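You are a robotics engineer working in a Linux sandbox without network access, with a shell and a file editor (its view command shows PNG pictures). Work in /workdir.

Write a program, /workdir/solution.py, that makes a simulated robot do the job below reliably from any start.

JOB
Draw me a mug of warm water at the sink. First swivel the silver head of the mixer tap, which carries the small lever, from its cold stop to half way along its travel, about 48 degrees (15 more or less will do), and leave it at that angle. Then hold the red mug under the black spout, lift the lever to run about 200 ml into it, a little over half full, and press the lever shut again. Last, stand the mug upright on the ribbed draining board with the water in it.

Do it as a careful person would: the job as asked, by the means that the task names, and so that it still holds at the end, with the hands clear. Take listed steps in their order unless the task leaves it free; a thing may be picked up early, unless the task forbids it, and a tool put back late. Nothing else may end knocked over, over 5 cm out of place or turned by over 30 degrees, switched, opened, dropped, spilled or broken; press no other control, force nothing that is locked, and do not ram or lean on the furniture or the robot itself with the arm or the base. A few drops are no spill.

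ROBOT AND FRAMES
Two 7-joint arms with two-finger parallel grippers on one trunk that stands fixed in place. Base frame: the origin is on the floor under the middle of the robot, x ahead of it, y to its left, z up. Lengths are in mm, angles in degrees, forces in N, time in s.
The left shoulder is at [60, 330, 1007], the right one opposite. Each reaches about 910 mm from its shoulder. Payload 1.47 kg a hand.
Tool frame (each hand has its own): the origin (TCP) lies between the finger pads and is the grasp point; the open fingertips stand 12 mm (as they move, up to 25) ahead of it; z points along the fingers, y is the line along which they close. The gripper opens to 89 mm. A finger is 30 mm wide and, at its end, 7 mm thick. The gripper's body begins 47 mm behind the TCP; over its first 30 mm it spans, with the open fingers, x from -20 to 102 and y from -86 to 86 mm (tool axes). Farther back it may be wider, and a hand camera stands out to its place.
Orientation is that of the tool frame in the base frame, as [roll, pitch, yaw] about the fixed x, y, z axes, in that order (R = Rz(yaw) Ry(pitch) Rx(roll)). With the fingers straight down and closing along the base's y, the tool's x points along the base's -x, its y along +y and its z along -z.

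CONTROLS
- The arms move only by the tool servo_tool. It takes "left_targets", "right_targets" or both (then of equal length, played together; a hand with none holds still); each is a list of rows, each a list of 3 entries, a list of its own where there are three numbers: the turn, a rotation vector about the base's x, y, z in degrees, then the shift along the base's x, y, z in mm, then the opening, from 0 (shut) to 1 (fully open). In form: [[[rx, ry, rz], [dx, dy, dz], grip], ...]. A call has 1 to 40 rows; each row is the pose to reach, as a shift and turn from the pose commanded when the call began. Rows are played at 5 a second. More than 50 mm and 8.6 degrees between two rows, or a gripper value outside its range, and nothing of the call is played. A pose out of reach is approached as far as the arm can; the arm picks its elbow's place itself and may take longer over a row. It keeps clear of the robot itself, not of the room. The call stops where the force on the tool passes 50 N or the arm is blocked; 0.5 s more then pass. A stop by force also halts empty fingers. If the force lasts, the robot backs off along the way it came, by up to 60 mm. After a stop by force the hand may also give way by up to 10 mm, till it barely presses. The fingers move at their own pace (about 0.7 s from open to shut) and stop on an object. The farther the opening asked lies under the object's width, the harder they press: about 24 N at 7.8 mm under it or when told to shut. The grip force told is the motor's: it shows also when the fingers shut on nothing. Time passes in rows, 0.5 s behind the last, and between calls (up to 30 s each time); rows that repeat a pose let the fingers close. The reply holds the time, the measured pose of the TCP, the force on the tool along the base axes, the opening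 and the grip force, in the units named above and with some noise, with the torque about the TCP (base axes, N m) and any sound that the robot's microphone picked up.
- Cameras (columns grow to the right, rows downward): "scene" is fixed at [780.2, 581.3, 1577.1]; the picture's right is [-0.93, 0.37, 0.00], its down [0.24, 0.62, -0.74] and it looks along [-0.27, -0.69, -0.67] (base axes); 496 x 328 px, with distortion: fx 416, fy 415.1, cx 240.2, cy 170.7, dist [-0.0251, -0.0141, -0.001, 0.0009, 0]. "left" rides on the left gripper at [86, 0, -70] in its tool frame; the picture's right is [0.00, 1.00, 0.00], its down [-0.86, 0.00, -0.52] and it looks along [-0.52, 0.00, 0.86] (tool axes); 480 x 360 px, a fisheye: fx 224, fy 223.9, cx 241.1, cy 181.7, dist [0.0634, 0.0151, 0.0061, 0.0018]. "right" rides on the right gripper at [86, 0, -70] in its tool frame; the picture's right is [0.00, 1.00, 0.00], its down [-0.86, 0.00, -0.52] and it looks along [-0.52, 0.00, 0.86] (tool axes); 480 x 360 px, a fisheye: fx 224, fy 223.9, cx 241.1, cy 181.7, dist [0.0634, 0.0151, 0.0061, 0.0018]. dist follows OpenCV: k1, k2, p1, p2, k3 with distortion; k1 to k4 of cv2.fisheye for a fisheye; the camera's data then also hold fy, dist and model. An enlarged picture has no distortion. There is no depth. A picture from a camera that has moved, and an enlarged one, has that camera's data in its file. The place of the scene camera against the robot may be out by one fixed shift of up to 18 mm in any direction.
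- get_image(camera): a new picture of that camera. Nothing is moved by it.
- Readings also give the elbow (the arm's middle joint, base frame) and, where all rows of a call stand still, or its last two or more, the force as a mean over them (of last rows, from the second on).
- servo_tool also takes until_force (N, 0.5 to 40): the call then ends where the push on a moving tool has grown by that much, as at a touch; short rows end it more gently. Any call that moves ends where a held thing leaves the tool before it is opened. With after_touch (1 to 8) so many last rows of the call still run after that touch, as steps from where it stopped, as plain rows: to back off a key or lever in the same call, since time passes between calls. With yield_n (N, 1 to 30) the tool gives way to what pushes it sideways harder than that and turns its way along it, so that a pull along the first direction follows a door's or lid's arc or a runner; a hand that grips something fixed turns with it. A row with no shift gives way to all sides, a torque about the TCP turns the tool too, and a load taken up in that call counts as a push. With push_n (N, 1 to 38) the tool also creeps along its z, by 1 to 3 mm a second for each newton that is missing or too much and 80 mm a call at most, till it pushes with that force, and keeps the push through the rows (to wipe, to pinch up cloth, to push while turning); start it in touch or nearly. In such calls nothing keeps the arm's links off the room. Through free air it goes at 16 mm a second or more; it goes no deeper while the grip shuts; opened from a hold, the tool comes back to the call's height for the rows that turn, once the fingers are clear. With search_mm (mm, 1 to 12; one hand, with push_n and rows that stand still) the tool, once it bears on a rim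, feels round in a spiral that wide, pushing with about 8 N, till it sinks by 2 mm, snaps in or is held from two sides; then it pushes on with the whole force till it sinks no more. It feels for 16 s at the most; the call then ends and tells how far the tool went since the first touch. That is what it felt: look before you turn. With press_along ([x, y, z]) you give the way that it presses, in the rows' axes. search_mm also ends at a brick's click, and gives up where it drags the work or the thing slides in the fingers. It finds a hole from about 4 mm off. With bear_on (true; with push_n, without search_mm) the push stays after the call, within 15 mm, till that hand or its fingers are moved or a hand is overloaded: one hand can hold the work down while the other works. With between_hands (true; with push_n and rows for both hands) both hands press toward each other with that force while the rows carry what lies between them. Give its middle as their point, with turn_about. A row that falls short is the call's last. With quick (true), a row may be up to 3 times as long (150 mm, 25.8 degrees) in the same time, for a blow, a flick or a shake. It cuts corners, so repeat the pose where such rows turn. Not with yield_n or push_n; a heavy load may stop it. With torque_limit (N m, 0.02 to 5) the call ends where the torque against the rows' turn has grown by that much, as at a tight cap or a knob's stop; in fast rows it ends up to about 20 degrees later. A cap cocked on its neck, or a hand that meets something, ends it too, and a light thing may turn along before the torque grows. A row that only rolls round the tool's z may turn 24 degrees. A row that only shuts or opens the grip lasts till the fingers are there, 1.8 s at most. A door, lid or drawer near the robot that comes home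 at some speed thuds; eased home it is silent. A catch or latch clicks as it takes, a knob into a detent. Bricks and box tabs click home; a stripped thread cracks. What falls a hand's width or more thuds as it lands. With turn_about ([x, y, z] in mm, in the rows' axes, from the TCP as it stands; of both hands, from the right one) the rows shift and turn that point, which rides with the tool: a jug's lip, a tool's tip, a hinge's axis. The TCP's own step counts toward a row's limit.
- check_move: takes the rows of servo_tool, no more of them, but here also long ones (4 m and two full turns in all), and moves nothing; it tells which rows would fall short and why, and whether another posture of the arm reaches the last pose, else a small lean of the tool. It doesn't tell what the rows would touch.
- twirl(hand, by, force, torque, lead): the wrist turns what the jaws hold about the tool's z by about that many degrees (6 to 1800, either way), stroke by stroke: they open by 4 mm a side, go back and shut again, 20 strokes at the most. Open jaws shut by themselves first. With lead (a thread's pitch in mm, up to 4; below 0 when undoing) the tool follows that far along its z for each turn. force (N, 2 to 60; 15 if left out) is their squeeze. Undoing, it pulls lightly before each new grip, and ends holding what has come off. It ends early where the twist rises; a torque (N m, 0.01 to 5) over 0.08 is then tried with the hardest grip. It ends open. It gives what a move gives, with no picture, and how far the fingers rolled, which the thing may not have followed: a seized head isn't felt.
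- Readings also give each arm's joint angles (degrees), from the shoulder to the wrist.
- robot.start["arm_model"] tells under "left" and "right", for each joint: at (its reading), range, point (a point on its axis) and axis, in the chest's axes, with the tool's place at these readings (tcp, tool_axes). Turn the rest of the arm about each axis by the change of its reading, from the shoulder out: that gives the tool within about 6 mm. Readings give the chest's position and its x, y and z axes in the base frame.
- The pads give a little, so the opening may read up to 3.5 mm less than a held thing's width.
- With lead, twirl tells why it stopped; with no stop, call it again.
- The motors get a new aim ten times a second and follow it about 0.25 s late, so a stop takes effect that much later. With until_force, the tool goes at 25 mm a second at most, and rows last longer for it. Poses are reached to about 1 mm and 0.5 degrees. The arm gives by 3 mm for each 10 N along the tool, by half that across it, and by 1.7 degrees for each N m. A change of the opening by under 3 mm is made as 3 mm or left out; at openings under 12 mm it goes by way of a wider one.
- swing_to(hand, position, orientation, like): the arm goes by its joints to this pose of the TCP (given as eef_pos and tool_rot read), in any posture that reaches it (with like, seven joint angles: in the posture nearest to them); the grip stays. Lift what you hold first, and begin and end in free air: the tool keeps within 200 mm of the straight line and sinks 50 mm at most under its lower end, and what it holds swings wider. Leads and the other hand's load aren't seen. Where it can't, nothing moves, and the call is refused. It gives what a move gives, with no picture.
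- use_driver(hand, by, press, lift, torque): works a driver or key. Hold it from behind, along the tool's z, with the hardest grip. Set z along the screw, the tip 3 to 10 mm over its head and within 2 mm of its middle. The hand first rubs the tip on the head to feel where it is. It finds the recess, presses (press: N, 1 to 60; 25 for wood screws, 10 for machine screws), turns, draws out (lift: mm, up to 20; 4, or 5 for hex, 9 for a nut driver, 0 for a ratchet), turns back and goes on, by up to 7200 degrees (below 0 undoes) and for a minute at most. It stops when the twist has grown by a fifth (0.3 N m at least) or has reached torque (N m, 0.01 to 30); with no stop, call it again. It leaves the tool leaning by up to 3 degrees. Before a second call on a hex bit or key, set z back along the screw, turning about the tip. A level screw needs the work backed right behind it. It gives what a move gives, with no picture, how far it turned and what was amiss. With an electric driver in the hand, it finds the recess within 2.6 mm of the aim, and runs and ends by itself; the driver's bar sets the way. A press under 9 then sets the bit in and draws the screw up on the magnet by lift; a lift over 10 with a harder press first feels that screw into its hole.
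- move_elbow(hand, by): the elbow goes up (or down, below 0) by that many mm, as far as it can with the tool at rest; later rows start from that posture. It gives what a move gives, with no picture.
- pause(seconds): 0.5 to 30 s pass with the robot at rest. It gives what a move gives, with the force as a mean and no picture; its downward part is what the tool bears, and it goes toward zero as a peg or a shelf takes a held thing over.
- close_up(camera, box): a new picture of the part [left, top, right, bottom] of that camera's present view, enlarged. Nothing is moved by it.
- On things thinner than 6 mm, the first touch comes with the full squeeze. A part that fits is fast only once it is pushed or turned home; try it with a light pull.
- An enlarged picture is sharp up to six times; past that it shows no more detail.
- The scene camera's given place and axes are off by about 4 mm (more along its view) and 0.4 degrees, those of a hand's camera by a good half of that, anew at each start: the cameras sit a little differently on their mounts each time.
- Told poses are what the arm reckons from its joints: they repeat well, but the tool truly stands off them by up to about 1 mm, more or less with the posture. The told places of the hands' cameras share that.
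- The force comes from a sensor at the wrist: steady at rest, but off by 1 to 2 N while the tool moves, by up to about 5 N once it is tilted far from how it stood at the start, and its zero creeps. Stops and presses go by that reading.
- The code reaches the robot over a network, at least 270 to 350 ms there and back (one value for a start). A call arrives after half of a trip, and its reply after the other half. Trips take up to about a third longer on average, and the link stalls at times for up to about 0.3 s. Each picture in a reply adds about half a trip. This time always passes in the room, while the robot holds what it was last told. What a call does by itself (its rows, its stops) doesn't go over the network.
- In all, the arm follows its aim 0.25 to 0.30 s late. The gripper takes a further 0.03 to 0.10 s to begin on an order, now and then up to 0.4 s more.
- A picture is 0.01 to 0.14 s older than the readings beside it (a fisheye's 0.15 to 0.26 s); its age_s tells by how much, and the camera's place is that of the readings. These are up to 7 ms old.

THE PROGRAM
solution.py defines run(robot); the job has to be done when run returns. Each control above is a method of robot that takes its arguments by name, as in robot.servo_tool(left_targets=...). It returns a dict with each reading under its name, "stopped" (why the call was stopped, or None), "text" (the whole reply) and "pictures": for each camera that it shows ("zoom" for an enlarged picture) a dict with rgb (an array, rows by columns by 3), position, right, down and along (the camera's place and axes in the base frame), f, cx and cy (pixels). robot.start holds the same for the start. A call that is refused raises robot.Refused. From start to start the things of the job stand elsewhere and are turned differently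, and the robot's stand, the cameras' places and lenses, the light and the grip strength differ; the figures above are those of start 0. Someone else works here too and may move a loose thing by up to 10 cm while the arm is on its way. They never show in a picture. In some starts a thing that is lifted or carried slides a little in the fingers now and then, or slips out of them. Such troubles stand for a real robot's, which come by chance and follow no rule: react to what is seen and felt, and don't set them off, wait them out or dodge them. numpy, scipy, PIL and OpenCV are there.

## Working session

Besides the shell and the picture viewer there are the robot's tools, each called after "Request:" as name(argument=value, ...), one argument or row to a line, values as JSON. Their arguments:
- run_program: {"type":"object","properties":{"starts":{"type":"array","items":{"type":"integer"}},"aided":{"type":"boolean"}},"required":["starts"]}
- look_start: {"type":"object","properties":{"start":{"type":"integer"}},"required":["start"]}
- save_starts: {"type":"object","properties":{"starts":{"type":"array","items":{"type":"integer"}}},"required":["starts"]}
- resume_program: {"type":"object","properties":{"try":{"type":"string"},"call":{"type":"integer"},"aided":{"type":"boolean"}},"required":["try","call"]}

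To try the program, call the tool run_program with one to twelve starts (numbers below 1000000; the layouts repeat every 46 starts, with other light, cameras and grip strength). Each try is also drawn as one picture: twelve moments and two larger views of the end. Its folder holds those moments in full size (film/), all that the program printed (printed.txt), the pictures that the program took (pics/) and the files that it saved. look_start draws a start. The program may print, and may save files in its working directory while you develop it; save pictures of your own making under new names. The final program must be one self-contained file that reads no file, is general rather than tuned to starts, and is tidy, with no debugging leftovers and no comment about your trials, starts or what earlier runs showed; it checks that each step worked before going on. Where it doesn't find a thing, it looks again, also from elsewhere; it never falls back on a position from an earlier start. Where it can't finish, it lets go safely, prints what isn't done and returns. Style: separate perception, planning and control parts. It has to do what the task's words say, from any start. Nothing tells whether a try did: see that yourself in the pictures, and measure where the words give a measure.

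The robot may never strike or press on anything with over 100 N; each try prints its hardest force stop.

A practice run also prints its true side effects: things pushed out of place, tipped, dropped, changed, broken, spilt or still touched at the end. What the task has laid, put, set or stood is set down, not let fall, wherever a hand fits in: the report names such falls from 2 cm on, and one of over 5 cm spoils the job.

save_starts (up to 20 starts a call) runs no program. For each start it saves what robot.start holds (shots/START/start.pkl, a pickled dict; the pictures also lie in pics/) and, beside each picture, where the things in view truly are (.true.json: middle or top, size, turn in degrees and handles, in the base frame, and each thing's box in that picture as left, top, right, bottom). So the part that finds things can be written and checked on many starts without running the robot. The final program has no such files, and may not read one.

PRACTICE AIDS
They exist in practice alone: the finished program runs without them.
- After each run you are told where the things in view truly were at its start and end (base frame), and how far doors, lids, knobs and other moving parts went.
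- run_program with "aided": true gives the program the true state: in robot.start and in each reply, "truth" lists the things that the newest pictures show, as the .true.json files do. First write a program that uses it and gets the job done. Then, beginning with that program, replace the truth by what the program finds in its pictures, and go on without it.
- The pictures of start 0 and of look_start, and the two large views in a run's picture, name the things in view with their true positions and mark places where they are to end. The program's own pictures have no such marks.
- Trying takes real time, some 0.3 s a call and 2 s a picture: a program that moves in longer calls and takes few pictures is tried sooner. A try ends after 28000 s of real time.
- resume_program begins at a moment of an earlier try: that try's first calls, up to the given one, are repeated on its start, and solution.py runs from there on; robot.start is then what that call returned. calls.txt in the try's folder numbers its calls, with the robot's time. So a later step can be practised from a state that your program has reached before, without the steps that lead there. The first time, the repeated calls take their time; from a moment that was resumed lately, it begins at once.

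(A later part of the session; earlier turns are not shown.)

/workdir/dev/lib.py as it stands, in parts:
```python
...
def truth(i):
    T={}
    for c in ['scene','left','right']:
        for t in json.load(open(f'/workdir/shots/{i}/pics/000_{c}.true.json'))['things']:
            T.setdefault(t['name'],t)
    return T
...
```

```bash
cd /workdir/dev; cat aided1.py; cat ../runs/009*/printed.txt | cut -c1-220 | head -120
```

```text
X,Y,Z=np.eye(3)
def plane(p,s=-330): return np.degrees(np.arctan2(p[1]-s,p[0]-60))
def wrap(a): return (a+180)%360-180
def unit(a): return np.array([np.cos(np.radians(a)),np.sin(np.radians(a)),0])
SEED=[10,0,20,110,-95,45,90]
class Rec:
    def __init__(s,d): s.d=d; s.T=dict(d.truth()); s.views=[]
    def keep(s,label,r,cam):
        s.T.update(s.d.truth(r)); c=dict(r['pictures'][cam]); rgb=c.pop('rgb')
        s.views.append((label,c,cv2.imencode('.png',rgb[:,:,::-1])[1],dict(s.T),{k:v for k,v in s.d.last.items() if k not in('pictures','text','truth')}))
        pickle.dump(s.views,open('views.pkl','wb')); return r['pictures'][cam]
    def pic(s,label,cam): return s.keep(label,s.d.r.get_image(camera=cam),cam)
    def zoom(s,label,cam,c,P,half):
        u,v=project(c,P)[0]; H,W=c['rgb'].shape[:2]
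        u=np.clip(u,half,W-half); v=np.clip(v,half,H-half)
        return s.keep(label,s.d.r.close_up(camera=cam,box=[int(u-half),int(v-half),int(u+half),int(v+half)]),'zoom')
    def mug(s):
        m=s.T['mug']; M=np.array(m['centre'])-19*unit(m['yaw']); M[2]=m['foot_top_z'][1]; print('   mug',M.round(1),m); return M,m['yaw']
    def tap(s): print('   tap',{n:s.T[n].get('now') for n in s.T if n.startswith('tap')})
def smooth(d,h,poses,speed=120,**k):
    p0,R0=d.pose(h); P=[p0]+[p for p,_ in poses]; Rs=[R0]+[R for _,R in poses]
    L=np.r_[0,np.cumsum([max(np.linalg.norm(b-a),1e-3,4*np.degrees(Rot.from_matrix(Rb@Ra.T).magnitude())) for a,b,Ra,Rb in zip(P,P[1:],Rs,Rs[1:])])]
    n=int(np.clip(np.ceil(L[-1]/speed*5*1.5),3,40)); rows=[]
    for t in np.arange(1,n+1)/n:
        s=L[-1]*t*t*(3-2*t); i=min(np.searchsorted(L,s,'right')-1,len(poses)-1); f=(s-L[i])/(L[i+1]-L[i])
        R=rv(f*Rot.from_matrix(Rs[i+1]@Rs[i].T).as_rotvec())@Rs[i]
        rows.append([np.degrees(Rot.from_matrix(R@R0.T).as_rotvec()).tolist(),(P[i]+f*(P[i+1]-P[i])-p0).tolist(),d.grip[h]])
    r=d.call('servo_tool',**{h+'_targets':rows},**k); d.say(h,r,P[-1]); return r
def run(robot):
    d=Dev(robot); rec=Rec(d); L,Rt='left','right'
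    def weigh(h=Rt,t=1):
        r=d.call('pause',seconds=t); print('  weigh t',r['time'],r[h+'_mean force'],r[h+'_moment'],r[h+'_finger_gap'],r['text'].split('chest axes')[1][75:].replace('\n',' ')); return r[h+'_mean force'][2]
    swing(d,Rt,[370,-290,1300],tool_R(8,90,180),[8,-15,0,75,0,120,0])
    swing(d,L,[560,300,1250],tool_R(-30,30,180),[10,-20,0,120,-60,30,60]); rec.pic('s1',L)
    swing(d,L,[500,100,1230],tool_R(0,20,180),SEED); rec.pic('s2',L)
    K=np.array(rec.T['tap heat knob']['pivot']); C=K+[-13,0,0]; print('K',K)
    Rm=tool_R(0,27,180); R0=rv(X*np.radians(18))@Rm
    HIGH=C+[-200,130,200]; VIEW=C+[-130,50,100]; PRE=C-Rm[:,2]*70+[0,12,0]; N=K+[-158,-101,54]
    d.move(L,HIGH,Rm,g=0.72); c=rec.pic('high',L); rec.zoom('high_tap',L,c,K+[10,0,30],45); rec.zoom('high_noz',L,c,N+Z*35,45)
    d.move(L,VIEW,Rm); c=rec.pic('view',L); rec.zoom('view_tap',L,c,K+[10,0,30],70); rec.zoom('view_noz',L,c,N+Z*35,60)
    d.move(L,PRE,Rm); c=rec.pic('pre',L); rec.zoom('pre_tap',L,c,K+[0,-10,20],110)
    d.move(L,C-R0[:,2]*55,R0)
    d.move(L,C-R0[:,2]*17,R0,until_force=8,step=10)
    d.move(L,g=0.35,hold=2)
    arc(d,L,C,-X,48,12,hold=2)
    d.move(L,g=0.68,hold=1)
    p,R=d.pose(L); smooth(d,L,[(p-R[:,2]*35,R),(PRE,Rm)]); c=rec.pic('pre2',L); rec.zoom('pre2_tap',L,c,K+[0,-10,20],110); rec.tap()
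    d.move(L,VIEW,Rm);  c=rec.pic('view2',L); rec.zoom('view2_tap',L,c,K+[10,0,30],70)
    d.move(L,HIGH,Rm,g=1)
    B=min((K+[-335,dy,29] for dy in range(120,251,5)),key=lambda B:abs(np.hypot(B[0]-60,B[1]+330)-620)); a=plane(B)
    O=K+[-320,190,0]; O[2]=1180
    swing(d,L,O,tool_R(0,80,180),[-plane(O,330),0,0,100,0,90,0]); rec.pic('board',L)
    for attempt in range(4):
        M,yaw=rec.mug(); turn=wrap(a-yaw); al=plane(M,330)
        cands=[yaw+k+e for k in(0,180) for e in(-30,-15,0,15,30)]
        g=min(cands,key=lambda g:max(abs(wrap(g-al)),abs(wrap(g-al)+turn))+0.3*min(abs(wrap(g-yaw)),abs(wrap(g-yaw-180))))
        print('turn',turn,'grip az',wrap(g),'plane',al)
        Rg=tool_R(g,90,180)
        p,R=d.pose(L); d.move(L,M+Z*130,Rg); c=rec.pic('top130',L)
        d.move(L,M+Z*45,Rg); c=rec.pic('top45',L); rec.zoom('top45z',L,c,M,110)
        M2,_=rec.mug()
        if np.linalg.norm(M2-M)>4: continue
        r=d.move(L,M-Z*22,Rg,until_force=5,step=10); rec.pic('top_in',L); M2,_=rec.mug()
        if r['stopped'] or np.linalg.norm(M2-M)>6: d.move(L,M+Z*60); rec.pic('x',L); continue
        w0=weigh(L,0.5)
        d.move(L,g=0,hold=2); d.move(L,M-Z*10,step=5); weigh(L,0.5); rec.pic('top_held',L); rec.mug()
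        n=int(abs(turn)//45)+1
        smooth(d,L,[(M+(B-M)*i/n-Z*10,tool_R(g+turn*i/n,90,180)) for i in range(1,n+1)]); weigh(L,0.5); rec.pic('top_held2',L); rec.mug()
        d.move(L,B-Z*32,step=3,until_force=4); d.move(L,g=1,hold=2); d.move(L,B+Z*45,step=20); rec.pic('top_left',L); M2,y2=rec.mug()
        if np.linalg.norm(M2-B)<30 and abs(wrap(y2-a))<25: break
    d.move(L,B+Z*160)
    PARK=([480,500,1250],tool_R(20,60,180),[-20,-22,0,103,0,68,0]); swing(d,L,*PARK)
    swing(d,Rt,np.array([60,-330,1200])+unit(a)*500,tool_R(a,70,180),[a,-5,0,95,0,70,0]); rec.pic('via',Rt)
    M,yaw=rec.mug(); Rg=tool_R(plane(M),22,180); G=M-30*Z-6*Rg[:,2]
    swing(d,Rt,G-Rg[:,2]*60+90*Z,Rg,[a,-5,0,150,0,-35,0]); c=rec.pic('sidepre',Rt); rec.zoom('sideprez',Rt,c,M,70)
    for attempt in range(3):
        M,yaw=rec.mug(); Rg=tool_R(plane(M),22,180); G=M-30*Z-6*Rg[:,2]
        d.move(Rt,G-Rg[:,2]*70,Rg); c=rec.pic('side70',Rt); rec.zoom('side70z',Rt,c,M,100)
        M2,_=rec.mug()
        if np.linalg.norm(M2-M)>4: continue
        d.move(Rt,G,Rg,until_force=5,step=10); rec.pic('side_in',Rt); M2,_=rec.mug()
        if np.linalg.norm(M2-M)<8: break
        d.move(Rt,G-Rg[:,2]*70,Rg)
    weigh(Rt,0.5); d.move(Rt,g=0,hold=2); smooth(d,Rt,[(G+12*Z,Rg)]); weigh(Rt,0.5); rec.pic('held',Rt); rec.mug()
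    smooth(d,Rt,[(G+45*Z,Rg)]); weigh(Rt,0.5); rec.pic('held2',Rt); rec.mug()
    S=K+[-166,-104,0]; Rs=tool_R(plane(S)+5,22,180); u=unit(plane(S)+5); V=S-u*15+np.cross(Z,u)*85; Rv=tool_R(plane(V)+5,22,180)
    smooth(d,Rt,[(V+45*Z,Rv)]); weigh(Rt,0.5)
    smooth(d,Rt,[(V+3*Z,Rv)]); c=rec.pic('stage',Rt); rec.zoom('stagez',Rt,c,N+Z*20,70); rec.mug()
    smooth(d,Rt,[(S+3*Z,Rs)]); weigh(Rt,0.5); rec.pic('under',Rt); rec.mug()
    Rl=tool_R(-5,25,180); Gl=K+[-9,0,64]
    swing(d,L,HIGH,Rm,SEED); c=rec.pic('high3',L); rec.zoom('high3z',L,c,N,50)
    d.move(L,Gl-Rl[:,2]*70+10*Y,Rl,g=0.4); c=rec.pic('lpre',L); rec.zoom('lprez',L,c,Gl-20*Z,100)
    d.move(L,Gl-Rl[:,2]*12,Rl,until_force=8,step=10); d.move(L,g=0,hold=2); rec.pic('lgrip',L)
    p0,_=d.pose(L)
    def lever(deg,**k):
        rod=rv(-Y*np.radians(deg))@Z; z=Rl[:,2]; y=np.cross(z,rod); y/=np.linalg.norm(y)
        d.move(L,p0+64*(rod-Z),np.c_[np.cross(y,z),y,z],step=5,**k)
    for i in range(2): w0=weigh()
    lever(ANGLE); w=weigh(Rt,0.5); c=rec.pic('flow',Rt); rec.pic('x',L); rec.tap(); rec.mug()
    for i in range(30):
        w=weigh(Rt,0.5)
        if w0-w>1.7: break
    lever(-3)
    for i in range(3): w=weigh()
    print('filled',w0-w)
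    d.move(L,g=0.4,hold=1); d.move(L,Gl-Rl[:,2]*70+10*Y,Rl);  c=rec.pic('lback',L); rec.zoom('lbackz',L,c,Gl-20*Z,100); rec.tap()
    d.move(L,HIGH,Rm); swing(d,L,*PARK); weigh(); rec.pic('full',Rt); rec.mug()
    smooth(d,Rt,[(V+3*Z,Rv),(V+45*Z,Rv)],80); rec.pic('full2',Rt)
    Rg=tool_R(a,22,180); G=B-30*Z-6*Rg[:,2]
    smooth(d,Rt,[(G+45*Z,Rg)],80); weigh(); rec.pic('full3',Rt); rec.mug()
    smooth(d,Rt,[(G+15*Z,Rg)],80)
    d.move(Rt,G-Z*8,step=3,until_force=5); weigh(Rt,0.5)
    d.move(Rt,g=1,hold=2); smooth(d,Rt,[(G-Rg[:,2]*70,Rg),(G-Rg[:,2]*60+90*Z,Rg)]); c=rec.pic('end',Rt); rec.zoom('endz',Rt,c,B,70); rec.mug()
ANGLE=12
right t 3.7 pos [370.3, -290.3, 1299.8] aim [ 370 -290 1300] F [-0.2, 0.0, 0.0] M [0.01, -0.05, 0.01] gap 88.9 0.0 q [8.7, -13.8, -1.1, 72.9, -0.2, 120.6, -0.5] stop None
left t 7.6 pos [560.4, 300.5, 1250.2] aim [ 560  300 1250] F [-1.1, 0.3, 0.1] M [0.02, -0.07, 0.07] gap 88.9 0.0 q [63.4, -47.2, -48.4, 123.3, -24.6, 32.2, -10.1] stop None
left t 11.1 pos [500.1, 100.0, 1229.7] aim [ 500  100 1230] F [-0.8, 0.8, -0.9] M [-0.02, -0.18, -0.1] gap 88.9 0.0 q [32.4, -28.8, 3.4, 129.5, -68.7, 34.9, 79.7] stop None
K [858. -61. 926.]
left t 13.6 pos [645.1, 68.9, 1127.1] aim [ 645.   69. 1126.] F [-0.7, 0.8, -0.5] M [-0.04, -0.14, -0.09] gap 64.1 0.1 q [26.5, 2.0, 0.7, 111.0, -75.3, 25.0, 87.2] stop None
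left t 17.0 pos [714.9, -11.4, 1026.1] aim [ 715.  -11. 1026.] F [-0.6, 0.5, -0.6] M [-0.01, -0.14, -0.05] gap 64.1 0.0 q [30.2, 26.5, 1.4, 92.0, -86.2, 28.2, 101.0] stop None
left t 20.3 pos [782.3, -48.4, 957.2] aim [782.6 -49.  957.8] F [-0.5, 0.5, -0.5] M [-0.01, -0.14, -0.06] gap 64.1 0.0 q [29.8, 47.4, 1.8, 69.9, -84.2, 28.2, 97.1] stop None
left t 23.1 pos [795.6, -68.4, 949.6] aim [796.  -68.7 949.7] F [-0.6, 0.7, -1.0] M [0.0, -0.19, -0.08] gap 64.1 0.1 q [33.8, 57.1, 2.9, 55.4, -78.7, 41.2, 75.3] stop None
left t 25.6 pos [830.6, -63.8, 933.1] aim [829.9 -63.4 933.3] F [-0.6, 0.9, -1.1] M [-0.02, -0.19, -0.11] gap 64.1 0.0 q [32.0, 69.4, 4.4, 37.7, -75.0, 41.3, 67.4] stop None
left t 26.9 pos [830.4, -62.5, 933.3] aim [830.6 -63.8 933.1] F [-0.4, 1.0, -1.2] M [-0.02, -0.2, -0.11] gap 42.1 0.0 q [32.0, 69.2, 4.2, 38.0, -75.1, 41.6, 67.6] stop stopped in row 1 (left hand): the force on the tool 
left t 30.7 pos [830.3, -56.5, 932.6]  F [-0.8, 0.7, 2.2] M [0.04, -0.06, 0.3] gap 42.1 24.5 q [26.5, 61.3, -4.6, 52.4, -88.2, 8.2, 129.2] stop None
left t 32.2 pos [830.8, -56.4, 931.5] aim [830.3 -56.5 932.6] F [-0.9, 0.6, -0.5] M [-0.03, -0.13, -0.03] gap 60.8 0.0 q [26.2, 61.5, -4.2, 52.2, -87.7, 7.8, 128.1] stop None
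left t 35.2 pos [782.8, -49.3, 958.2] aim [782.6 -49.  957.8] F [-0.6, 1.0, -1.0] M [-0.05, -0.18, -0.12] gap 60.8 0.1 q [34.0, 47.4, -5.1, 70.0, -80.4, 25.4, 97.9] stop None
   tap {'tap heat knob': 48.5, 'tap spout': 0.0, 'tap lever': 0.0}
left t 38.1 pos [714.5, -11.2, 1026.4] aim [ 715.  -11. 1026.] F [-0.6, 0.8, -0.9] M [-0.03, -0.18, -0.08] gap 60.8 0.1 q [36.0, 26.4, -6.3, 92.2, -83.2, 25.3, 100.0] stop None
left t 41.9 pos [645.2, 68.9, 1125.4] aim [ 645.   69. 1126.] F [-0.7, 0.7, -0.9] M [-0.03, -0.17, -0.07] gap 88.9 0.0 q [33.0, 2.0, -6.2, 111.2, -74.9, 24.4, 86.6] stop None
left t 45.3 pos [538.9, 129.0, 1179.8] aim [ 538.  129. 1180.] F [-0.3, 0.3, 0.0] M [-0.02, -0.05, 0.0] gap 88.9 0.1 q [28.3, 4.1, -3.8, 79.5, -4.0, 87.3, 24.6] stop None
   mug [483.7 115.1 955. ] {'name': 'mug', 'centre': [494.0, 131.0, 907.0], 'size': [116.0, 78.0, 95.0], 'yaw': 57.0, 'tilt': 0, 'foot_top_z': [860.0, 955.0], 'handles': [[523.0, 176.0, 915.0]]}
turn -15.19792161895134 grip az 27.0 plane -26.900417967636827
left t 47.5 pos [483.4, 115.0, 1085.4] aim [ 483.7  115.1 1085. ] F [-0.1, 0.0, 0.1] M [0.01, -0.01, 0.0] gap 88.9 0.1 q [29.3, -0.6, -2.5, 98.2, 0.3, 82.5, 53.8] stop None
left t 49.7 pos [483.8, 115.0, 999.4] aim [ 483.7  115.1 1000. ] F [-0.2, 0.1, 0.0] M [-0.01, -0.03, 0.0] gap 88.9 0.1 q [29.0, 0.0, -2.0, 111.6, -0.2, 68.5, 54.0] stop None
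   mug [483.7 115.1 955. ] {'name': 'mug', 'centre': [494.0, 131.0, 907.0], 'size': [116.0, 78.0, 95.0], 'yaw': 57.0, 'tilt': 0, 'foot_top_z': [860.0, 955.0], 'handles': [[523.0, 176.0, 915.0]]}
left t 54.5 pos [483.3, 115.4, 932.8] aim [483.7 115.1 933. ] F [-0.1, 0.0, 0.1] M [0.01, -0.02, 0.01] gap 88.9 0.1 q [28.6, 3.0, -1.7, 119.3, -0.1, 57.8, 53.9] stop None
   mug [483.7 115.1 955. ] {'name': 'mug', 'centre': [494.0, 131.0, 907.0], 'size': [116.0, 78.0, 95.0], 'yaw': 57.0, 'tilt': 0, 'foot_top_z': [860.0, 955.0], 'handles': [[523.0, 176.0, 915.0]]}
  weigh t 56.4 [-0.15, -0.06, 0.07] [0.01, -0.04, 0.01] 88.9 hardest at 50 N
left t 58.3 pos [483.0, 115.6, 933.1] aim [483.2 115.4 932.9] F [0.0, 0.1, 0.1] M [-0.01, -0.01, 0.0] gap 78.1 23.6 q [28.6, 2.9, -1.7, 119.3, -0.1, 57.8, 53.9] stop None
left t 59.9 pos [484.2, 115.2, 944.6] aim [483.7 115.1 945. ] F [-0.2, 0.1, -2.9] M [-0.03, -0.02, 0.0] gap 78.1 24.0 q [28.6, 2.4, -1.7, 117.9, -0.1, 59.7, 53.9] stop None
  weigh t 61.2 [-0.24, 0.14, -2.93] [-0.04, -0.02, -0.01] 78.1 hardest at 50 N
   mug [484.7 114.1 966. ] {'name': 'mug', 'centre': [495.0, 130.0, 919.0], 'size': [116.0, 78.0, 95.0], 'yaw': 57.0, 'tilt': 0, 'foot_top_z': [871.0, 966.0], 'handles': [[524.0, 175.0, 927.0]]}
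left t 63.6 pos [522.9, 84.0, 945.2] aim [523.  84. 945.] F [-0.2, 0.3, -3.0] M [-0.07, -0.02, 0.0] gap 78.1 23.7 q [28.3, 11.3, -0.3, 106.7, 0.0, 61.9, 39.9] stop None
  weigh t 64.9 [-0.35, 0.16, -3.08] [-0.05, -0.03, 0.0] 78.1 1, the hardest at 50 N
   mug [522.9  82.3 967. ] {'name': 'mug', 'centre': [537.0, 95.0, 919.0], 'size': [116.0, 78.0, 95.0], 'yaw': 42.0, 'tilt': 0, 'foot_top_z': [872.0, 967.0], 'handles': [[577.0, 131.0, 927.0]]}
left t 67.8 pos [523.1, 83.7, 933.4] aim [523.  84. 923.] F [0.0, -0.1, -2.1] M [-0.01, -0.06, 0.0] gap 78.1 23.7 q [28.3, 12.0, -0.2, 107.8, -0.1, 60.1, 40.1] stop stopped in row 7 (left hand): the force on the tool cha
left t 69.6 pos [523.1, 83.8, 933.3] aim [523.1  83.7 933.4] F [-0.3, 0.1, -0.1] M [-0.01, -0.04, 0.0] gap 88.9 0.0 q [28.3, 12.0, -0.2, 107.8, 0.0, 60.1, 40.1] stop None
left t 71.5 pos [522.7, 83.8, 999.7] aim [ 523.   84. 1000.] F [0.0, 0.2, -0.2] M [-0.03, 0.0, 0.0] gap 88.9 0.0 q [28.1, 9.2, 0.0, 100.3, -0.1, 70.3, 40.1] stop None
   mug [522.9  82.3 955. ] {'name': 'mug', 'centre': [537.0, 95.0, 907.0], 'size': [116.0, 78.0, 95.0], 'yaw': 42.0, 'tilt': 0, 'foot_top_z': [860.0, 955.0], 'handles': [[577.0, 131.0, 915.0]]}
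left t 73.6 pos [523.0, 84.4, 1114.4] aim [ 523.   84. 1115.] F [-0.3, 0.3, -0.2] M [-0.04, -0.04, 0.0] gap 88.9 0.0 q [27.7, 10.4, 0.3, 79.9, -0.1, 89.5, 40.0] stop None
left t 75.8 pos [479.9, 500.3, 1250.6] aim [ 480  500 1250] F [-0.4, 0.6, -1.0] M [-0.04, -0.12, -0.04] gap 88.9 0.2 q [-19.5, -22.5, -2.3, 103.8, 0.0, 68.6, -1.9] stop None
right t 77.9 pos [432.4, 4.2, 1199.9] aim [ 432.7    3.3 1200. ] F [-0.1, -0.1, 0.0] M [0.04, -0.03, 0.0] gap 88.9 0.0 q [40.7, -8.2, 1.1, 93.9, 0.1, 74.7, 0.0] stop None
   mug [522.9  82.3 955. ] {'name': 'mug', 'centre': [537.0, 95.0, 907.0], 'size': [116.0, 78.0, 95.0], 'yaw': 42.0, 'tilt': 0, 'foot_top_z': [860.0, 955.0], 'handles': [[577.0, 131.0, 915.0]]}
right t 81.8 pos [476.9, 41.9, 1039.6] aim [ 477.2   41.6 1039.7] F [0.0, -0.1, 0.1] M [0.01, 0.01, 0.0] gap 88.9 0.0 q [43.8, -1.5, -2.1, 147.3, -0.2, -33.8, -0.1] stop None
   mug [522.9  82.3 955. ] {'name': 'mug', 'centre': [537.0, 95.0, 907.0], 'size': [116.0, 78.0, 95.0], 'yaw': 42.0, 'tilt': 0, 'foot_top_z': [860.0, 955.0], 'handles': [[577.0, 131.0, 915.0]]}
right t 84.6 pos [470.7, 34.4, 954.0] aim [470.3  35.4 953.5] F [-0.1, 0.0, 0.1] M [0.0, 0.01, -0.01] gap 88.9 0.1 q [42.9, 13.0, -1.7, 149.9, -0.8, -51.0, 0.6] stop None
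   mug [522.9  82.3 955. ] {'name': 'mug', 'centre': [537.0, 95.0, 907.0], 'size': [116.0, 78.0, 95.0], 'yaw': 42.0, 'tilt': 0, 'foot_top_z': [860.0, 955.0], 'handles': [[577.0, 131.0, 915.0]]}
right t 89.5 pos [518.7, 79.1, 926.9] aim [518.7  78.6 927.2] F [-0.3, -0.1, 0.0] M [0.02, -0.02, -0.01] gap 88.9 0.1 q [43.1, 25.7, -1.2, 135.7, 0.6, -49.4, 0.3] stop None
   mug [522.9  82.3 955. ] {'name': 'mug', 'centre': [537.0, 95.0, 907.0], 'size': [116.0, 78.0, 95.0], 'yaw': 42.0, 'tilt': 0, 'foot_top_z': [860.0, 955.0], 'handles': [[577.0, 131.0, 915.0]]}
  weigh t 91.4 [-0.3, -0.05, 0.08] [0.02, -0.02, -0.01] 88.9 hardest at 50 N
right t 93.2 pos [518.9, 79.3, 927.1] aim [518.5  78.9 926.8] F [-0.5, -0.9, 0.1] M [-0.01, -0.02, -0.05] gap 77.0 24.0 q [43.0, 25.5, -1.1, 135.6, 0.5, -49.0, 0.6] stop None
right t 94.8 pos [518.2, 78.4, 938.7] aim [518.7  78.6 939.2] F [0.0, -0.1, -2.9] M [0.0, 0.02, 0.0] gap 77.0 23.7 q [42.7, 23.4, -1.1, 136.2, -0.3, -47.6, 0.4] stop None
  weigh t 96.2 [-0.03, 0.0, -3.01] [0.0, 0.01, 0.0] 77.0 1, the hardest at 50 N
   mug [522.9  82.3 967. ] {'name': 'mug', 'centre': [537.0, 95.0, 919.0], 'size': [116.0, 78.0, 95.0], 'yaw': 42.0, 'tilt': 0, 'foot_top_z': [871.0, 967.0], 'handles': [[576.0, 131.0, 927.0]]}
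right t 98.6 pos [518.9, 79.1, 972.7] aim [518.7  78.6 972.2] F [-0.2, -0.1, -3.0] M [0.02, -0.02, 0.0] gap 77.0 23.5 q [42.5, 17.9, -0.9, 136.6, -0.4, -42.7, 0.5] stop None
  weigh t 100.0 [-0.01, -0.15, -2.92] [0.0, 0.02, 0.01] 77.0 1, the hardest at 50 N
   mug [ 522.9   83.3 1001. ] {'name': 'mug', 'centre': [537.0, 96.0, 953.0], 'size': [116.0, 78.0, 95.0], 'yaw': 42.0, 'tilt': 0, 'foot_top_z': [905.0, 1001.0], 'handles': [[577.0, 132.0, 961.0]]}
right t 104.4 pos [649.4, -90.6, 970.8] aim [649.3 -90.  971. ] F [0.0, 0.2, -2.7] M [-0.03, 0.07, -0.02] gap 77.0 23.7 q [22.3, 21.2, -6.1, 130.9, -16.7, -40.8, 10.9] stop None
  weigh t 105.8 [-0.09, 0.16, -2.78] [-0.02, 0.04, -0.02] 77.0 1, the hardest at 50 N
right t 107.3 pos [649.2, -90.0, 929.0] aim [649.3 -90.  929. ] F [0.0, 0.0, -2.6] M [-0.02, 0.07, 0.0] gap 77.0 23.9 q [23.5, 28.3, -6.4, 130.4, -12.9, -47.7, 8.3] stop None
   mug [654.1 -87.6 958. ] {'name': 'mug', 'centre': [671.0, -79.0, 910.0], 'size': [116.0, 78.0, 95.0], 'yaw': 27.0, 'tilt': 0, 'foot_top_z': [862.0, 958.0], 'handles': [[719.0, -55.0, 918.0]]}
right t 110.8 pos [692.4, -165.5, 928.0] aim [ 692. -165.  929.] F [-0.2, 0.2, -2.7] M [-0.02, 0.05, -0.05] gap 77.0 24.0 q [17.3, 30.5, -8.5, 126.3, -14.6, -46.1, 10.5] stop None
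  weigh t 112.2 [-0.18, 0.19, -2.72] [-0.01, 0.05, -0.03] 77.0 1, the hardest at 50 N
   mug [ 698.1 -163.5  957. ] {'name': 'mug', 'centre': [716.0, -157.0, 909.0], 'size': [116.0, 78.0, 95.0], 'yaw': 20.0, 'tilt': 1, 'foot_top_z': [861.0, 957.0], 'handles': [[766.0, -138.0, 917.0]]}
left t 115.7 pos [645.2, 68.9, 1125.5] aim [ 645.   69. 1126.] F [-0.9, 1.4, -1.3] M [-0.06, -0.23, -0.16] gap 88.9 0.0 q [-4.2, 2.4, 32.1, 111.0, -76.5, 26.3, 87.5] stop None
left t 119.2 pos [785.6, -45.4, 1019.5] aim [ 785.8  -45.5 1019.6] F [-0.8, 0.9, -1.1] M [-0.04, -0.19, -0.08] gap 36.0 0.0 q [9.9, 46.1, 32.2, 71.0, -99.8, 34.5, 90.4] stop None
left t 123.9 pos [838.6, -60.3, 995.4] aim [838.2 -60.1 995.1] F [-1.0, 0.5, -1.0] M [-0.02, -0.19, -0.04] gap 36.0 0.1 q [15.4, 62.7, 32.6, 47.5, -95.6, 34.0, 78.0] stop None
left t 125.9 pos [838.6, -59.9, 995.5] aim [838.6 -60.3 995.4] F [-1.3, 0.9, -0.6] M [-0.06, -0.3, 0.0] gap 10.1 24.4 q [15.4, 62.6, 32.5, 47.6, -95.7, 34.0, 78.0] stop None
  weigh t 128.3 [-0.01, -0.08, -2.9] [0.0, 0.04, 0.01] 77.0 hardest at 50 N
  weigh t 130.3 [-0.01, -0.09, -2.87] [0.01, 0.02, 0.01] 77.0 hardest at 50 N
left t 132.0 pos [827.5, -58.9, 994.7] aim [825.3 -59.9 994.1] F [5.8, -0.9, 0.3] M [-0.12, -0.19, -0.12] gap 10.1 23.5 q [14.7, 59.0, 31.5, 53.2, -96.9, 34.5, 81.1] stop None
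  weigh t 133.4 [-0.02, -0.1, -3.19] [0.0, 0.04, 0.01] 77.0 1, the hardest at 50 N
   tap {'tap heat knob': 50.5, 'tap spout': 0.0, 'tap lever': 8.0}
   mug [ 698.1 -163.5  957. ] {'name': 'mug', 'centre': [716.0, -157.0, 909.0], 'size': [116.0, 78.0, 95.0], 'yaw': 20.0, 'tilt': 1, 'foot_top_z': [861.0, 957.0], 'handles': [[766.0, -138.0, 917.0]]}
  weigh t 136.0 [-0.06, -0.14, -3.81] [0.0, 0.05, 0.02] 77.0 1, the hardest at 50 N
  weigh t 137.4 [-0.04, -0.15, -4.14] [0.01, 0.04, 0.02] 77.0 1, the hardest at 50 N
  weigh t 138.9 [-0.05, -0.16, -4.48] [0.0, 0.03, 0.0] 77.0 1, the hardest at 50 N
  weigh t 140.3 [-0.05, -0.16, -4.81] [0.01, 0.05, 0.03] 77.0 1, the hardest at 50 N
left t 141.9 pos [838.0, -60.6, 995.4] aim [841.9 -59.9 995.4] F [-6.8, 3.4, 1.0] M [0.21, -0.18, -0.01] gap 9.7 23.4 q [15.8, 62.7, 32.5, 47.3, -94.6, 34.6, 76.9] stop None
  weigh t 143.8 [-0.06, -0.14, -5.24] [0.0, 0.05, 0.01] 77.0 1, the hardest at 50 N
  weigh t 145.7 [-0.06, -0.13, -5.24] [0.0, 0.03, 0.0] 77.0 1, the hardest at 50 N
  weigh t 147.7 [-0.07, -0.11, -5.24] [0.0, 0.06, 0.01] 77.0 1, the hardest at 50 N
filled 2.37
left t 150.2 pos [838.4, -60.5, 995.3] aim [838.3 -60.5 995.4] F [-0.9, 0.8, -1.0] M [-0.04, -0.2, -0.06] gap 35.6 0.1 q [15.7, 62.6, 32.3, 47.3, -94.7, 34.4, 77.1] stop None
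left t 151.7 pos [787.8, -45.7, 1019.7] aim [ 785.8  -45.5 1019.6] F [-0.8, 0.8, -1.0] M [-0.04, -0.19, -0.07] gap 35.6 0.0 q [11.1, 46.1, 30.2, 70.2, -98.6, 33.5, 90.6] stop None
   tap {'tap heat knob': 49.6, 'tap spout': 0.0, 'tap lever': 0.3}
left t 155.2 pos [644.6, 69.7, 1124.1] aim [ 645.   69. 1126.] F [-0.8, 0.5, -1.4] M [-0.01, -0.23, -0.05] gap 35.6 0.1 q [-4.1, 2.3, 31.9, 111.3, -77.0, 26.2, 88.0] stop None
left t 158.1 pos [480.2, 499.9, 1249.7] aim [ 480  500 1250] F [-0.4, 0.7, -1.0] M [-0.06, -0.13, -0.05] gap 35.6 0.1 q [-19.3, -22.6, -2.5, 104.0, 0.4, 68.4, -2.1] stop None
  weigh t 160.1 [-0.16, -0.06, -5.11] [-0.02, 0.06, -0.01] 77.0 1, the hardest at 50 N
   mug [ 698.1 -163.5  957. ] {'name': 'mug', 'centre': [716.0, -157.0, 909.0], 'size': [116.0, 78.0, 95.0], 'yaw': 20.0, 'tilt': 1, 'foot_top_z': [861.0, 957.0], 'handles': [[766.0, -138.0, 917.0]]}
right t 164.3 pos [648.9, -90.2, 971.6] aim [649.3 -90.  971. ] F [-0.2, 0.0, -5.1] M [-0.02, 0.05, -0.02] gap 77.0 24.0 q [21.6, 21.1, -4.9, 131.1, -15.2, -40.9, 9.7] stop None
right t 170.0 pos [519.2, 81.1, 971.9] aim [518.9  80.3 972.2] F [-0.1, -0.2, -5.1] M [-0.02, 0.04, 0.02] gap 77.0 24.0 q [39.6, 18.1, 2.5, 136.3, 0.5, -42.4, -0.9] stop None
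  weigh t 171.9 [-0.07, -0.2, -5.1] [-0.02, 0.05, 0.02] 77.0 1, the hardest at 50 N
   mug [523.9  84.3 997. ] {'name': 'mug', 'centre': [538.0, 97.0, 950.0], 'size': [116.0, 78.0, 95.0], 'yaw': 42.0, 'tilt': 0, 'foot_top_z': [902.0, 997.0], 'handles': [[577.0, 133.0, 958.0]]}
right t 174.2 pos [518.4, 80.7, 941.9] aim [518.9  80.3 942.2] F [-0.1, -0.2, -5.1] M [-0.03, 0.05, 0.01] gap 77.0 23.4 q [39.9, 23.2, 2.4, 136.0, 1.0, -47.3, -1.7] stop None
right t 176.5 pos [519.0, 80.3, 930.0] aim [518.9  80.3 919.2] F [0.3, 0.3, -2.8] M [0.01, 0.08, -0.02] gap 77.0 24.2 q [39.7, 25.4, 2.5, 135.5, 0.8, -49.0, -1.6] stop stopped in row 7 (right hand): the force on the tool
  weigh t 177.8 [0.22, 0.23, -3.57] [0.03, 0.08, 0.02] 77.0 1, the hardest at 50 N
right t 179.6 pos [519.0, 80.3, 930.0] aim [519.   80.4 930.1] F [0.0, 0.0, 0.1] M [0.0, 0.01, -0.01] gap 88.9 0.0 q [39.7, 25.3, 2.5, 135.5, 0.8, -49.0, -1.6] stop None
right t 182.6 pos [476.9, 42.9, 1039.5] aim [ 477.4   43.2 1039.7] F [0.1, -0.1, 0.0] M [0.01, 0.0, 0.01] gap 88.9 0.1 q [38.5, -1.3, 3.4, 147.2, 0.1, -34.0, -0.2] stop None
   mug [523.9  84.3 955. ] {'name': 'mug', 'centre': [538.0, 97.0, 907.0], 'size': [116.0, 78.0, 95.0], 'yaw': 42.0, 'tilt': 0, 'foot_top_z': [860.0, 955.0], 'handles': [[578.0, 132.0, 915.0]]}
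```

```bash
cd /workdir/dev; cat sim.py plansim3.py; python - <<'E'
from lib import *
for i in range(46):
    T=truth(i); m=T.get('mug'); K=T['tap heat knob']['pivot']
    if m is None: print(i,K,None); continue
    y=m['yaw']; M=np.array(m['centre'])[:2]-19*np.array([np.cos(np.radians(y)),np.sin(np.radians(y))])
    print(i,K,M.round(0),(M-K[:2]).round(0),y,sorted(T) if i==0 else '')
E
```

```text
from lib import *
np.set_printoptions(suppress=True,linewidth=200,precision=1)
def follow(A,q,p1,R1,lam=0.003,L=200,n=None,W=None,null=None):
    q=np.array(q,float); p0,R0,_,_=A.fk(q); w=Rot.from_matrix(R1@R0.T).as_rotvec()
    n=n or int(max(np.linalg.norm(p1-p0)/8,np.degrees(np.linalg.norm(w))/2,2)); Q=[]
    for i in range(1,n+1):
        p=p0+(p1-p0)*i/n; R=rv(w*i/n)@R0
        q,e=A.ik(p,R,q,n=10,margin=0); Q.append(q)
    return np.array(Q),e
# capsules in the zero posture, relative to the shoulder: (link index, a, b, radius)
CAPS=[(1,(0,-10,0),(0,75,0),45),(1,(0,80,0),(0,80,120),42),(1,(0,80,120),(0,0,130),42),(2,(0,0,130),(0,0,270),44),(2,(0,0,270),(52,0,293),44),
      (3,(52,0,293),(52,-72,293),43),(3,(52,-72,293),(-25,-72,385),41),(3,(-25,-72,385),(-25,0,385),41),(3,(-25,0,385),(-25,0,490),42),
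      (4,(-25,0,490),(-25,-65,570),36),(4,(-25,-65,570),(-25,-70,635),38),
      (5,(-25,-40,635),(-25,10,635),40),(5,(-25,0,635),(-101,0,635),40),(5,(-101,0,625),(-101,0,732),44)]
def frames(A,q):
    R=np.eye(3);t=np.zeros(3);F=[]
    for i in range(7):
        p=R@A.p[i]+t; a=R@A.ax[i]; Q=rv(a*np.radians(q[i]-A.at[i])); R=Q@R; t=Q@(t-p)+p; F.append((R,t))
    return F
def spheres(A,q,n=5):
    if not hasattr(A,'F0'): A.F0=frames(A,np.zeros(7))
    F=frames(A,q); out=[]
    for l,a,b,r in CAPS:
        P=np.linspace(a,b,n)*[1,-np.sign(A.p[0,1]),1]+A.p[0]; R0,t0=A.F0[l]; R,t=F[l]
        out.append(np.c_[((P-t0)@R0)@R.T+t,np.full(n,r)])
    return np.vstack(out)
HAND=[(0,0,-150,39),(0,0,-120,38),(0,18,-90,33),(0,-18,-90,33),(0,26,-68,26),(0,-26,-68,26),(0,0,-68,26),(90,0,-79,19),(60,0,-103,9),(-43,10,-98,25),(-43,-10,-98,25)]
def hand_spheres(p,R,gap=89):
    S=list(HAND); y=gap/2; z=12+13*(1-(gap/89)**2)
    for s in(1,-1): S+=[(0,s*(y+4),z-12,13),(0,s*(y+7),z-35,14),(0,s*(45+32*gap/89),-45-18*gap/89,11)]
    S=np.array(S,float); return np.c_[S[:,:3]@R.T+p,S[:,3]]

def world(K):
    S=[]; c=K+[35,-2,0]; o=K+[-158,-101,0]; u=(o-c)/np.linalg.norm(o-c); r=108.5
    for z in np.arange(995,1130,10): S.append([*c[:2],z,11])
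    for z in np.arange(992,1130,10): S.append([*o[:2],z,13])
    for t in np.linspace(0,np.pi,30): p=c+u*r*(1-np.cos(t)); S.append([*p[:2],1120+r*np.sin(t),11])
    return np.array(S)
def dist(S,T): return (np.linalg.norm(S[:,None,:3]-T[None,:,:3],axis=2)-S[:,None,3]-T[None,:,3]).min()
def body(A,q,gap=89):
    p,R,_,_=A.fk(q); return np.vstack([spheres(A,q),hand_spheres(p,R,gap)])
def report(A,Q,K,gap=89,other=None):
    W=world(K); r=np.full(5,999.)
    for q in Q[::2].tolist()+[Q[-1]]:
        S=body(A,np.array(q),gap); d=S[:,:3]-K
        m=(d[:,0]-S[:,3]<-250)&(d[:,0]+S[:,3]>-450)&(d[:,1]+S[:,3]>20)&(d[:,1]-S[:,3]<350)
        r=np.minimum(r,[dist(S,W),(d[:,1]-S[:,3]+460).min(),(S[m,2]-S[m,3]-955).min() if m.any() else 999,(S[:,2]-S[:,3]-860).min(),dist(S,other) if other is not None else 999])
    return 'spout %4d wall %4d mugs %4d top %4d other %4d'%tuple(r)
from sim import *
import sys
X=np.array([1.,0,0]); Z=np.array([0,0,1.])
def rep(A,Q,K,gap,other=None):
    W=world(K); r=np.full(5,999.)
    for q in Q[::max(1,len(Q)//12)].tolist()+[Q[-1]]:
        S=body(A,np.array(q),gap); d=S[:,:3]-K
        m=(d[:,0]-S[:,3]<-255)&(d[:,0]+S[:,3]>-450)&(d[:,1]+S[:,3]>20)&(d[:,1]-S[:,3]<350)
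        r=np.minimum(r,[dist(S,W),(d[:,1]-S[:,3]+460).min(),(S[m,2]-S[m,3]-955).min() if m.any() else 999,(S[:,2]-S[:,3]-860).min(),dist(S,other) if other is not None else 999])
    return r
def plane(p,s=-330): return np.degrees(np.arctan2(p[1]-s,p[0]-60))
res={}
seed=eval(sys.argv[1])
seen=set()
for i in range(46):
    st=load(i); T=truth(i); K=np.array(T['tap heat knob']['pivot']); A={'L':Arm(st,'left'),'R':Arm(st,'right')}
    key=(K[0],round(K[1]/50))
    q={'L':np.array(st['left_joint angles']),'R':np.array(st['right_joint angles'])}
    def go(h,name,p,R,seed=None,gap=89):
        o='L' if h=='R' else 'R'; p=np.array(p,float)
        if seed is None: Q,e=follow(A[h],q[h],p,R)
        else: q1,e=A[h].ik(p,R,seed,150); Q=np.linspace(q[h],q1,25)[1:]
        q[h]=Q[-1]; res.setdefault(h+' '+name,[]).append(np.r_[rep(A[h],Q,K,gap,body(A[o],q[o])),e,q[h]])
    go('R','park',[370,-290,1300],tool_R(8,90,180),[8,-15,0,75,0,120,0])
    go('L','s1',[520,280,1230],tool_R(-20,20,180),[-5,-10,0,130,0,-10,0])
    go('L','s2',[500,100,1230],tool_R(0,20,180),seed)
    if key in seen: continue
    seen.add(key)
    C=K+[-13,0,0]; t=27; Rm=tool_R(0,t,180); R0=rv(X*np.radians(18))@Rm; R1=rv(-X*np.radians(30))@Rm
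    go('L','high',C+[-200,130,200],Rm,seed,gap=64)
    go('L','view',C+[-130,50,100],Rm,gap=64)
    go('L','pre',C-Rm[:,2]*70+[0,12,0],Rm,gap=64); go('L','pre2',C-R0[:,2]*55,R0,gap=64); go('L','grip',C-R0[:,2]*17,R0,gap=64)
    go('L','turn',C-R1[:,2]*17,R1,gap=60); go('L','back0',C-R1[:,2]*50,R1,gap=60); go('L','back',C-Rm[:,2]*70+[0,12,0],Rm,gap=60); go('L','view2',C+[-130,50,100],Rm,gap=64)
    go('L','high2',C+[-200,130,200],Rm,gap=64)
    go('L','park',[480,500,1250],tool_R(20,60,180),[20,-22,0,103,0,68,0],gap=30)
    best=None
    for dy in range(120,260,5):
        B=K+[-335,dy,29]; r=np.hypot(B[0]-60,B[1]+330); c=abs(r-620)
        if best is None or c<best[0]: best=(c,B,r)
    B=best[1]; a=plane(B); u=np.array([np.cos(np.radians(a)),np.sin(np.radians(a)),0])
    Rg=tool_R(a,22,180); G=B-30*Z-6*Rg[:,2]
    go('R','via',np.array([60,-330,1200])+u*500,tool_R(a,70,180),[a,-5,0,95,0,70,0])
    go('R','sidepre',G-Rg[:,2]*60+90*Z,Rg,[plane(B),-5,0,150,0,-35,0])
    go('R','sidepre2',G-Rg[:,2]*70,Rg)
    go('R','side',G,Rg)
    go('R','lift',G+45*Z,Rg)
    S=K+[-166,-104,0]; Rs=tool_R(plane(S)+5,22,180); u=Rs[:,2]*[1,1,0]/np.cos(np.radians(22)); V=S-u*15+np.cross(Z,u)*85
    Rv=tool_R(plane(V)+5,22,180)
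    go('R','stage',V+45*Z,Rv,gap=78); go('R','stagel',V,Rv,gap=78); go('R','fill',S,Rs,gap=78)
    Rl=tool_R(-5,25,180); Gl=K+[-9,0,64]
    go('L','high3',C+[-200,130,200],Rm,seed,gap=30)
    go('L','lpre',Gl-Rl[:,2]*70+[0,10,0],Rl,gap=30); go('L','lever',Gl-Rl[:,2]*12,Rl,gap=10); go('L','leverup',Gl-Rl[:,2]*12-X*22,Rl,gap=10); go('L','lback',Gl-Rl[:,2]*70+[0,10,0],Rl,gap=30); go('L','high4',C+[-200,130,200],Rm,gap=30)
    go('L','park2',[480,500,1250],tool_R(20,60,180),[20,-22,0,103,0,68,0],gap=30)
    go('R','stage2l',V,Rv,gap=78);go('R','stage2',V+45*Z,Rv,gap=78); go('R','down',G+45*Z,Rg)
print('%-11s'%'','spout wall mugs top other | err')
for k,v in res.items():
    v=np.array(v); print('%-11s'%k,v[:,:5].min(0).astype(int),'%.0f'%v[:,5].max(),' '.join('%d..%d'%(a,b) for a,b in zip(v[:,6:].min(0),v[:,6:].max(0))))
0 [858.0, -61.0, 926.0] [484. 115.] [-374.  176.] 57.0 ['draining board', 'mug', 'tap heat knob', 'tap spout']
1 [758.0, -60.0, 926.0] [445. 241.] [-313.  301.] 169.0 
2 [758.0, -60.0, 926.0] [403. 116.] [-355.  176.] 107.0 
3 [708.0, -11.0, 926.0] [275. 173.] [-433.  184.] -6.0 
4 [758.0, -61.0, 926.0] [370.  31.] [-388.   92.] -70.0 
5 [758.0, -11.0, 926.0] [392. 276.] [-366.  287.] -34.0 
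6 [858.0, -61.0, 926.0] [441. 208.] [-417.  269.] -100.0 
7 [758.0, -111.0, 926.0] [403.  70.] [-355.  181.] -169.0 
8 [808.0, -11.0, 926.0] [483. 257.] [-325.  268.] -138.0 
9 [758.0, -111.0, 926.0] [409. -56.] [-349.   55.] 37.0 
10 [808.0, -11.0, 926.0] [403. 126.] [-405.  137.] 74.0 
11 [758.0, -61.0, 926.0] [422. 181.] [-336.  242.] -125.0 
12 [758.0, -61.0, 926.0] [443. 201.] [-315.  262.] -99.0 
13 [708.0, -10.0, 926.0] [375. 231.] [-333.  241.] 130.0 
14 [808.0, -10.0, 926.0] [470. 149.] [-338.  159.] -23.0 
15 [808.0, -10.0, 926.0] [445.  80.] [-363.   90.] -105.0 
16 [758.0, -10.0, 926.0] [429. 224.] [-329.  234.] 98.0 
17 [858.0, -60.0, 926.0] [459. 198.] [-399.  258.] 93.0 
18 [708.0, -111.0, 926.0] [394.  85.] [-314.  196.] -160.0 
19 [808.0, -11.0, 926.0] [421. 169.] [-387.  180.] 146.0 
20 [808.0, -11.0, 926.0] [417. 160.] [-391.  171.] 135.0 
21 [758.0, -10.0, 926.0] [394. 205.] [-364.  215.] -71.0 
22 [808.0, -111.0, 926.0] [488. 204.] [-320.  315.] -177.0 
23 [858.0, -60.0, 926.0] [526.  85.] [-332.  145.] 151.0 
24 [808.0, -111.0, 926.0] [422. 204.] [-386.  315.] -27.0 
25 [708.0, -61.0, 926.0] [354.  58.] [-354.  119.] -121.0 
26 [808.0, -111.0, 926.0] [413.  -3.] [-395.  108.] -112.0 
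27 [708.0, -11.0, 926.0] [400. 137.] [-308.  148.] -171.0 
28 [708.0, -111.0, 926.0] [367.  27.] [-341.  138.] -10.0 
29 [758.0, -60.0, 926.0] [385. 129.] [-373.  189.] -178.0 
30 [808.0, -111.0, 926.0] [448.  74.] [-360.  185.] -76.0 
31 [808.0, -60.0, 926.0] [501.  77.] [-307.  137.] -85.0 
32 [758.0, -111.0, 926.0] [347. 194.] [-411.  305.] -39.0 
33 [808.0, -11.0, 926.0] [454. 154.] [-354.  165.] -19.0 
34 [858.0, -61.0, 926.0] [543.  58.] [-315.  119.] -91.0 
35 [708.0, -61.0, 926.0] [356. 172.] [-352.  233.] -76.0 
36 [708.0, -10.0, 926.0] [388. 217.] [-320.  227.] -87.0 
37 [758.0, -61.0, 926.0] [389. 196.] [-369.  257.] -64.0 
38 [808.0, -111.0, 926.0] [482. 195.] [-326.  306.] -76.0 
39 [758.0, -60.0, 926.0] [341. 207.] [-417.  267.] -1.0 
40 [858.0, -61.0, 926.0] [517.  68.] [-341.  129.] 164.0 
41 [808.0, -61.0, 926.0] [450.  45.] [-358.  106.] -158.0 
42 [758.0, -111.0, 926.0] [371.  56.] [-387.  167.] 43.0 
43 [858.0, -60.0, 926.0] [524. 128.] [-334.  188.] 173.0 
44 [858.0, -61.0, 926.0] [505. 117.] [-353.  178.] -126.0 
45 [708.0, -10.0, 926.0] [372.  90.] [-336.  100.] -131.0 
```

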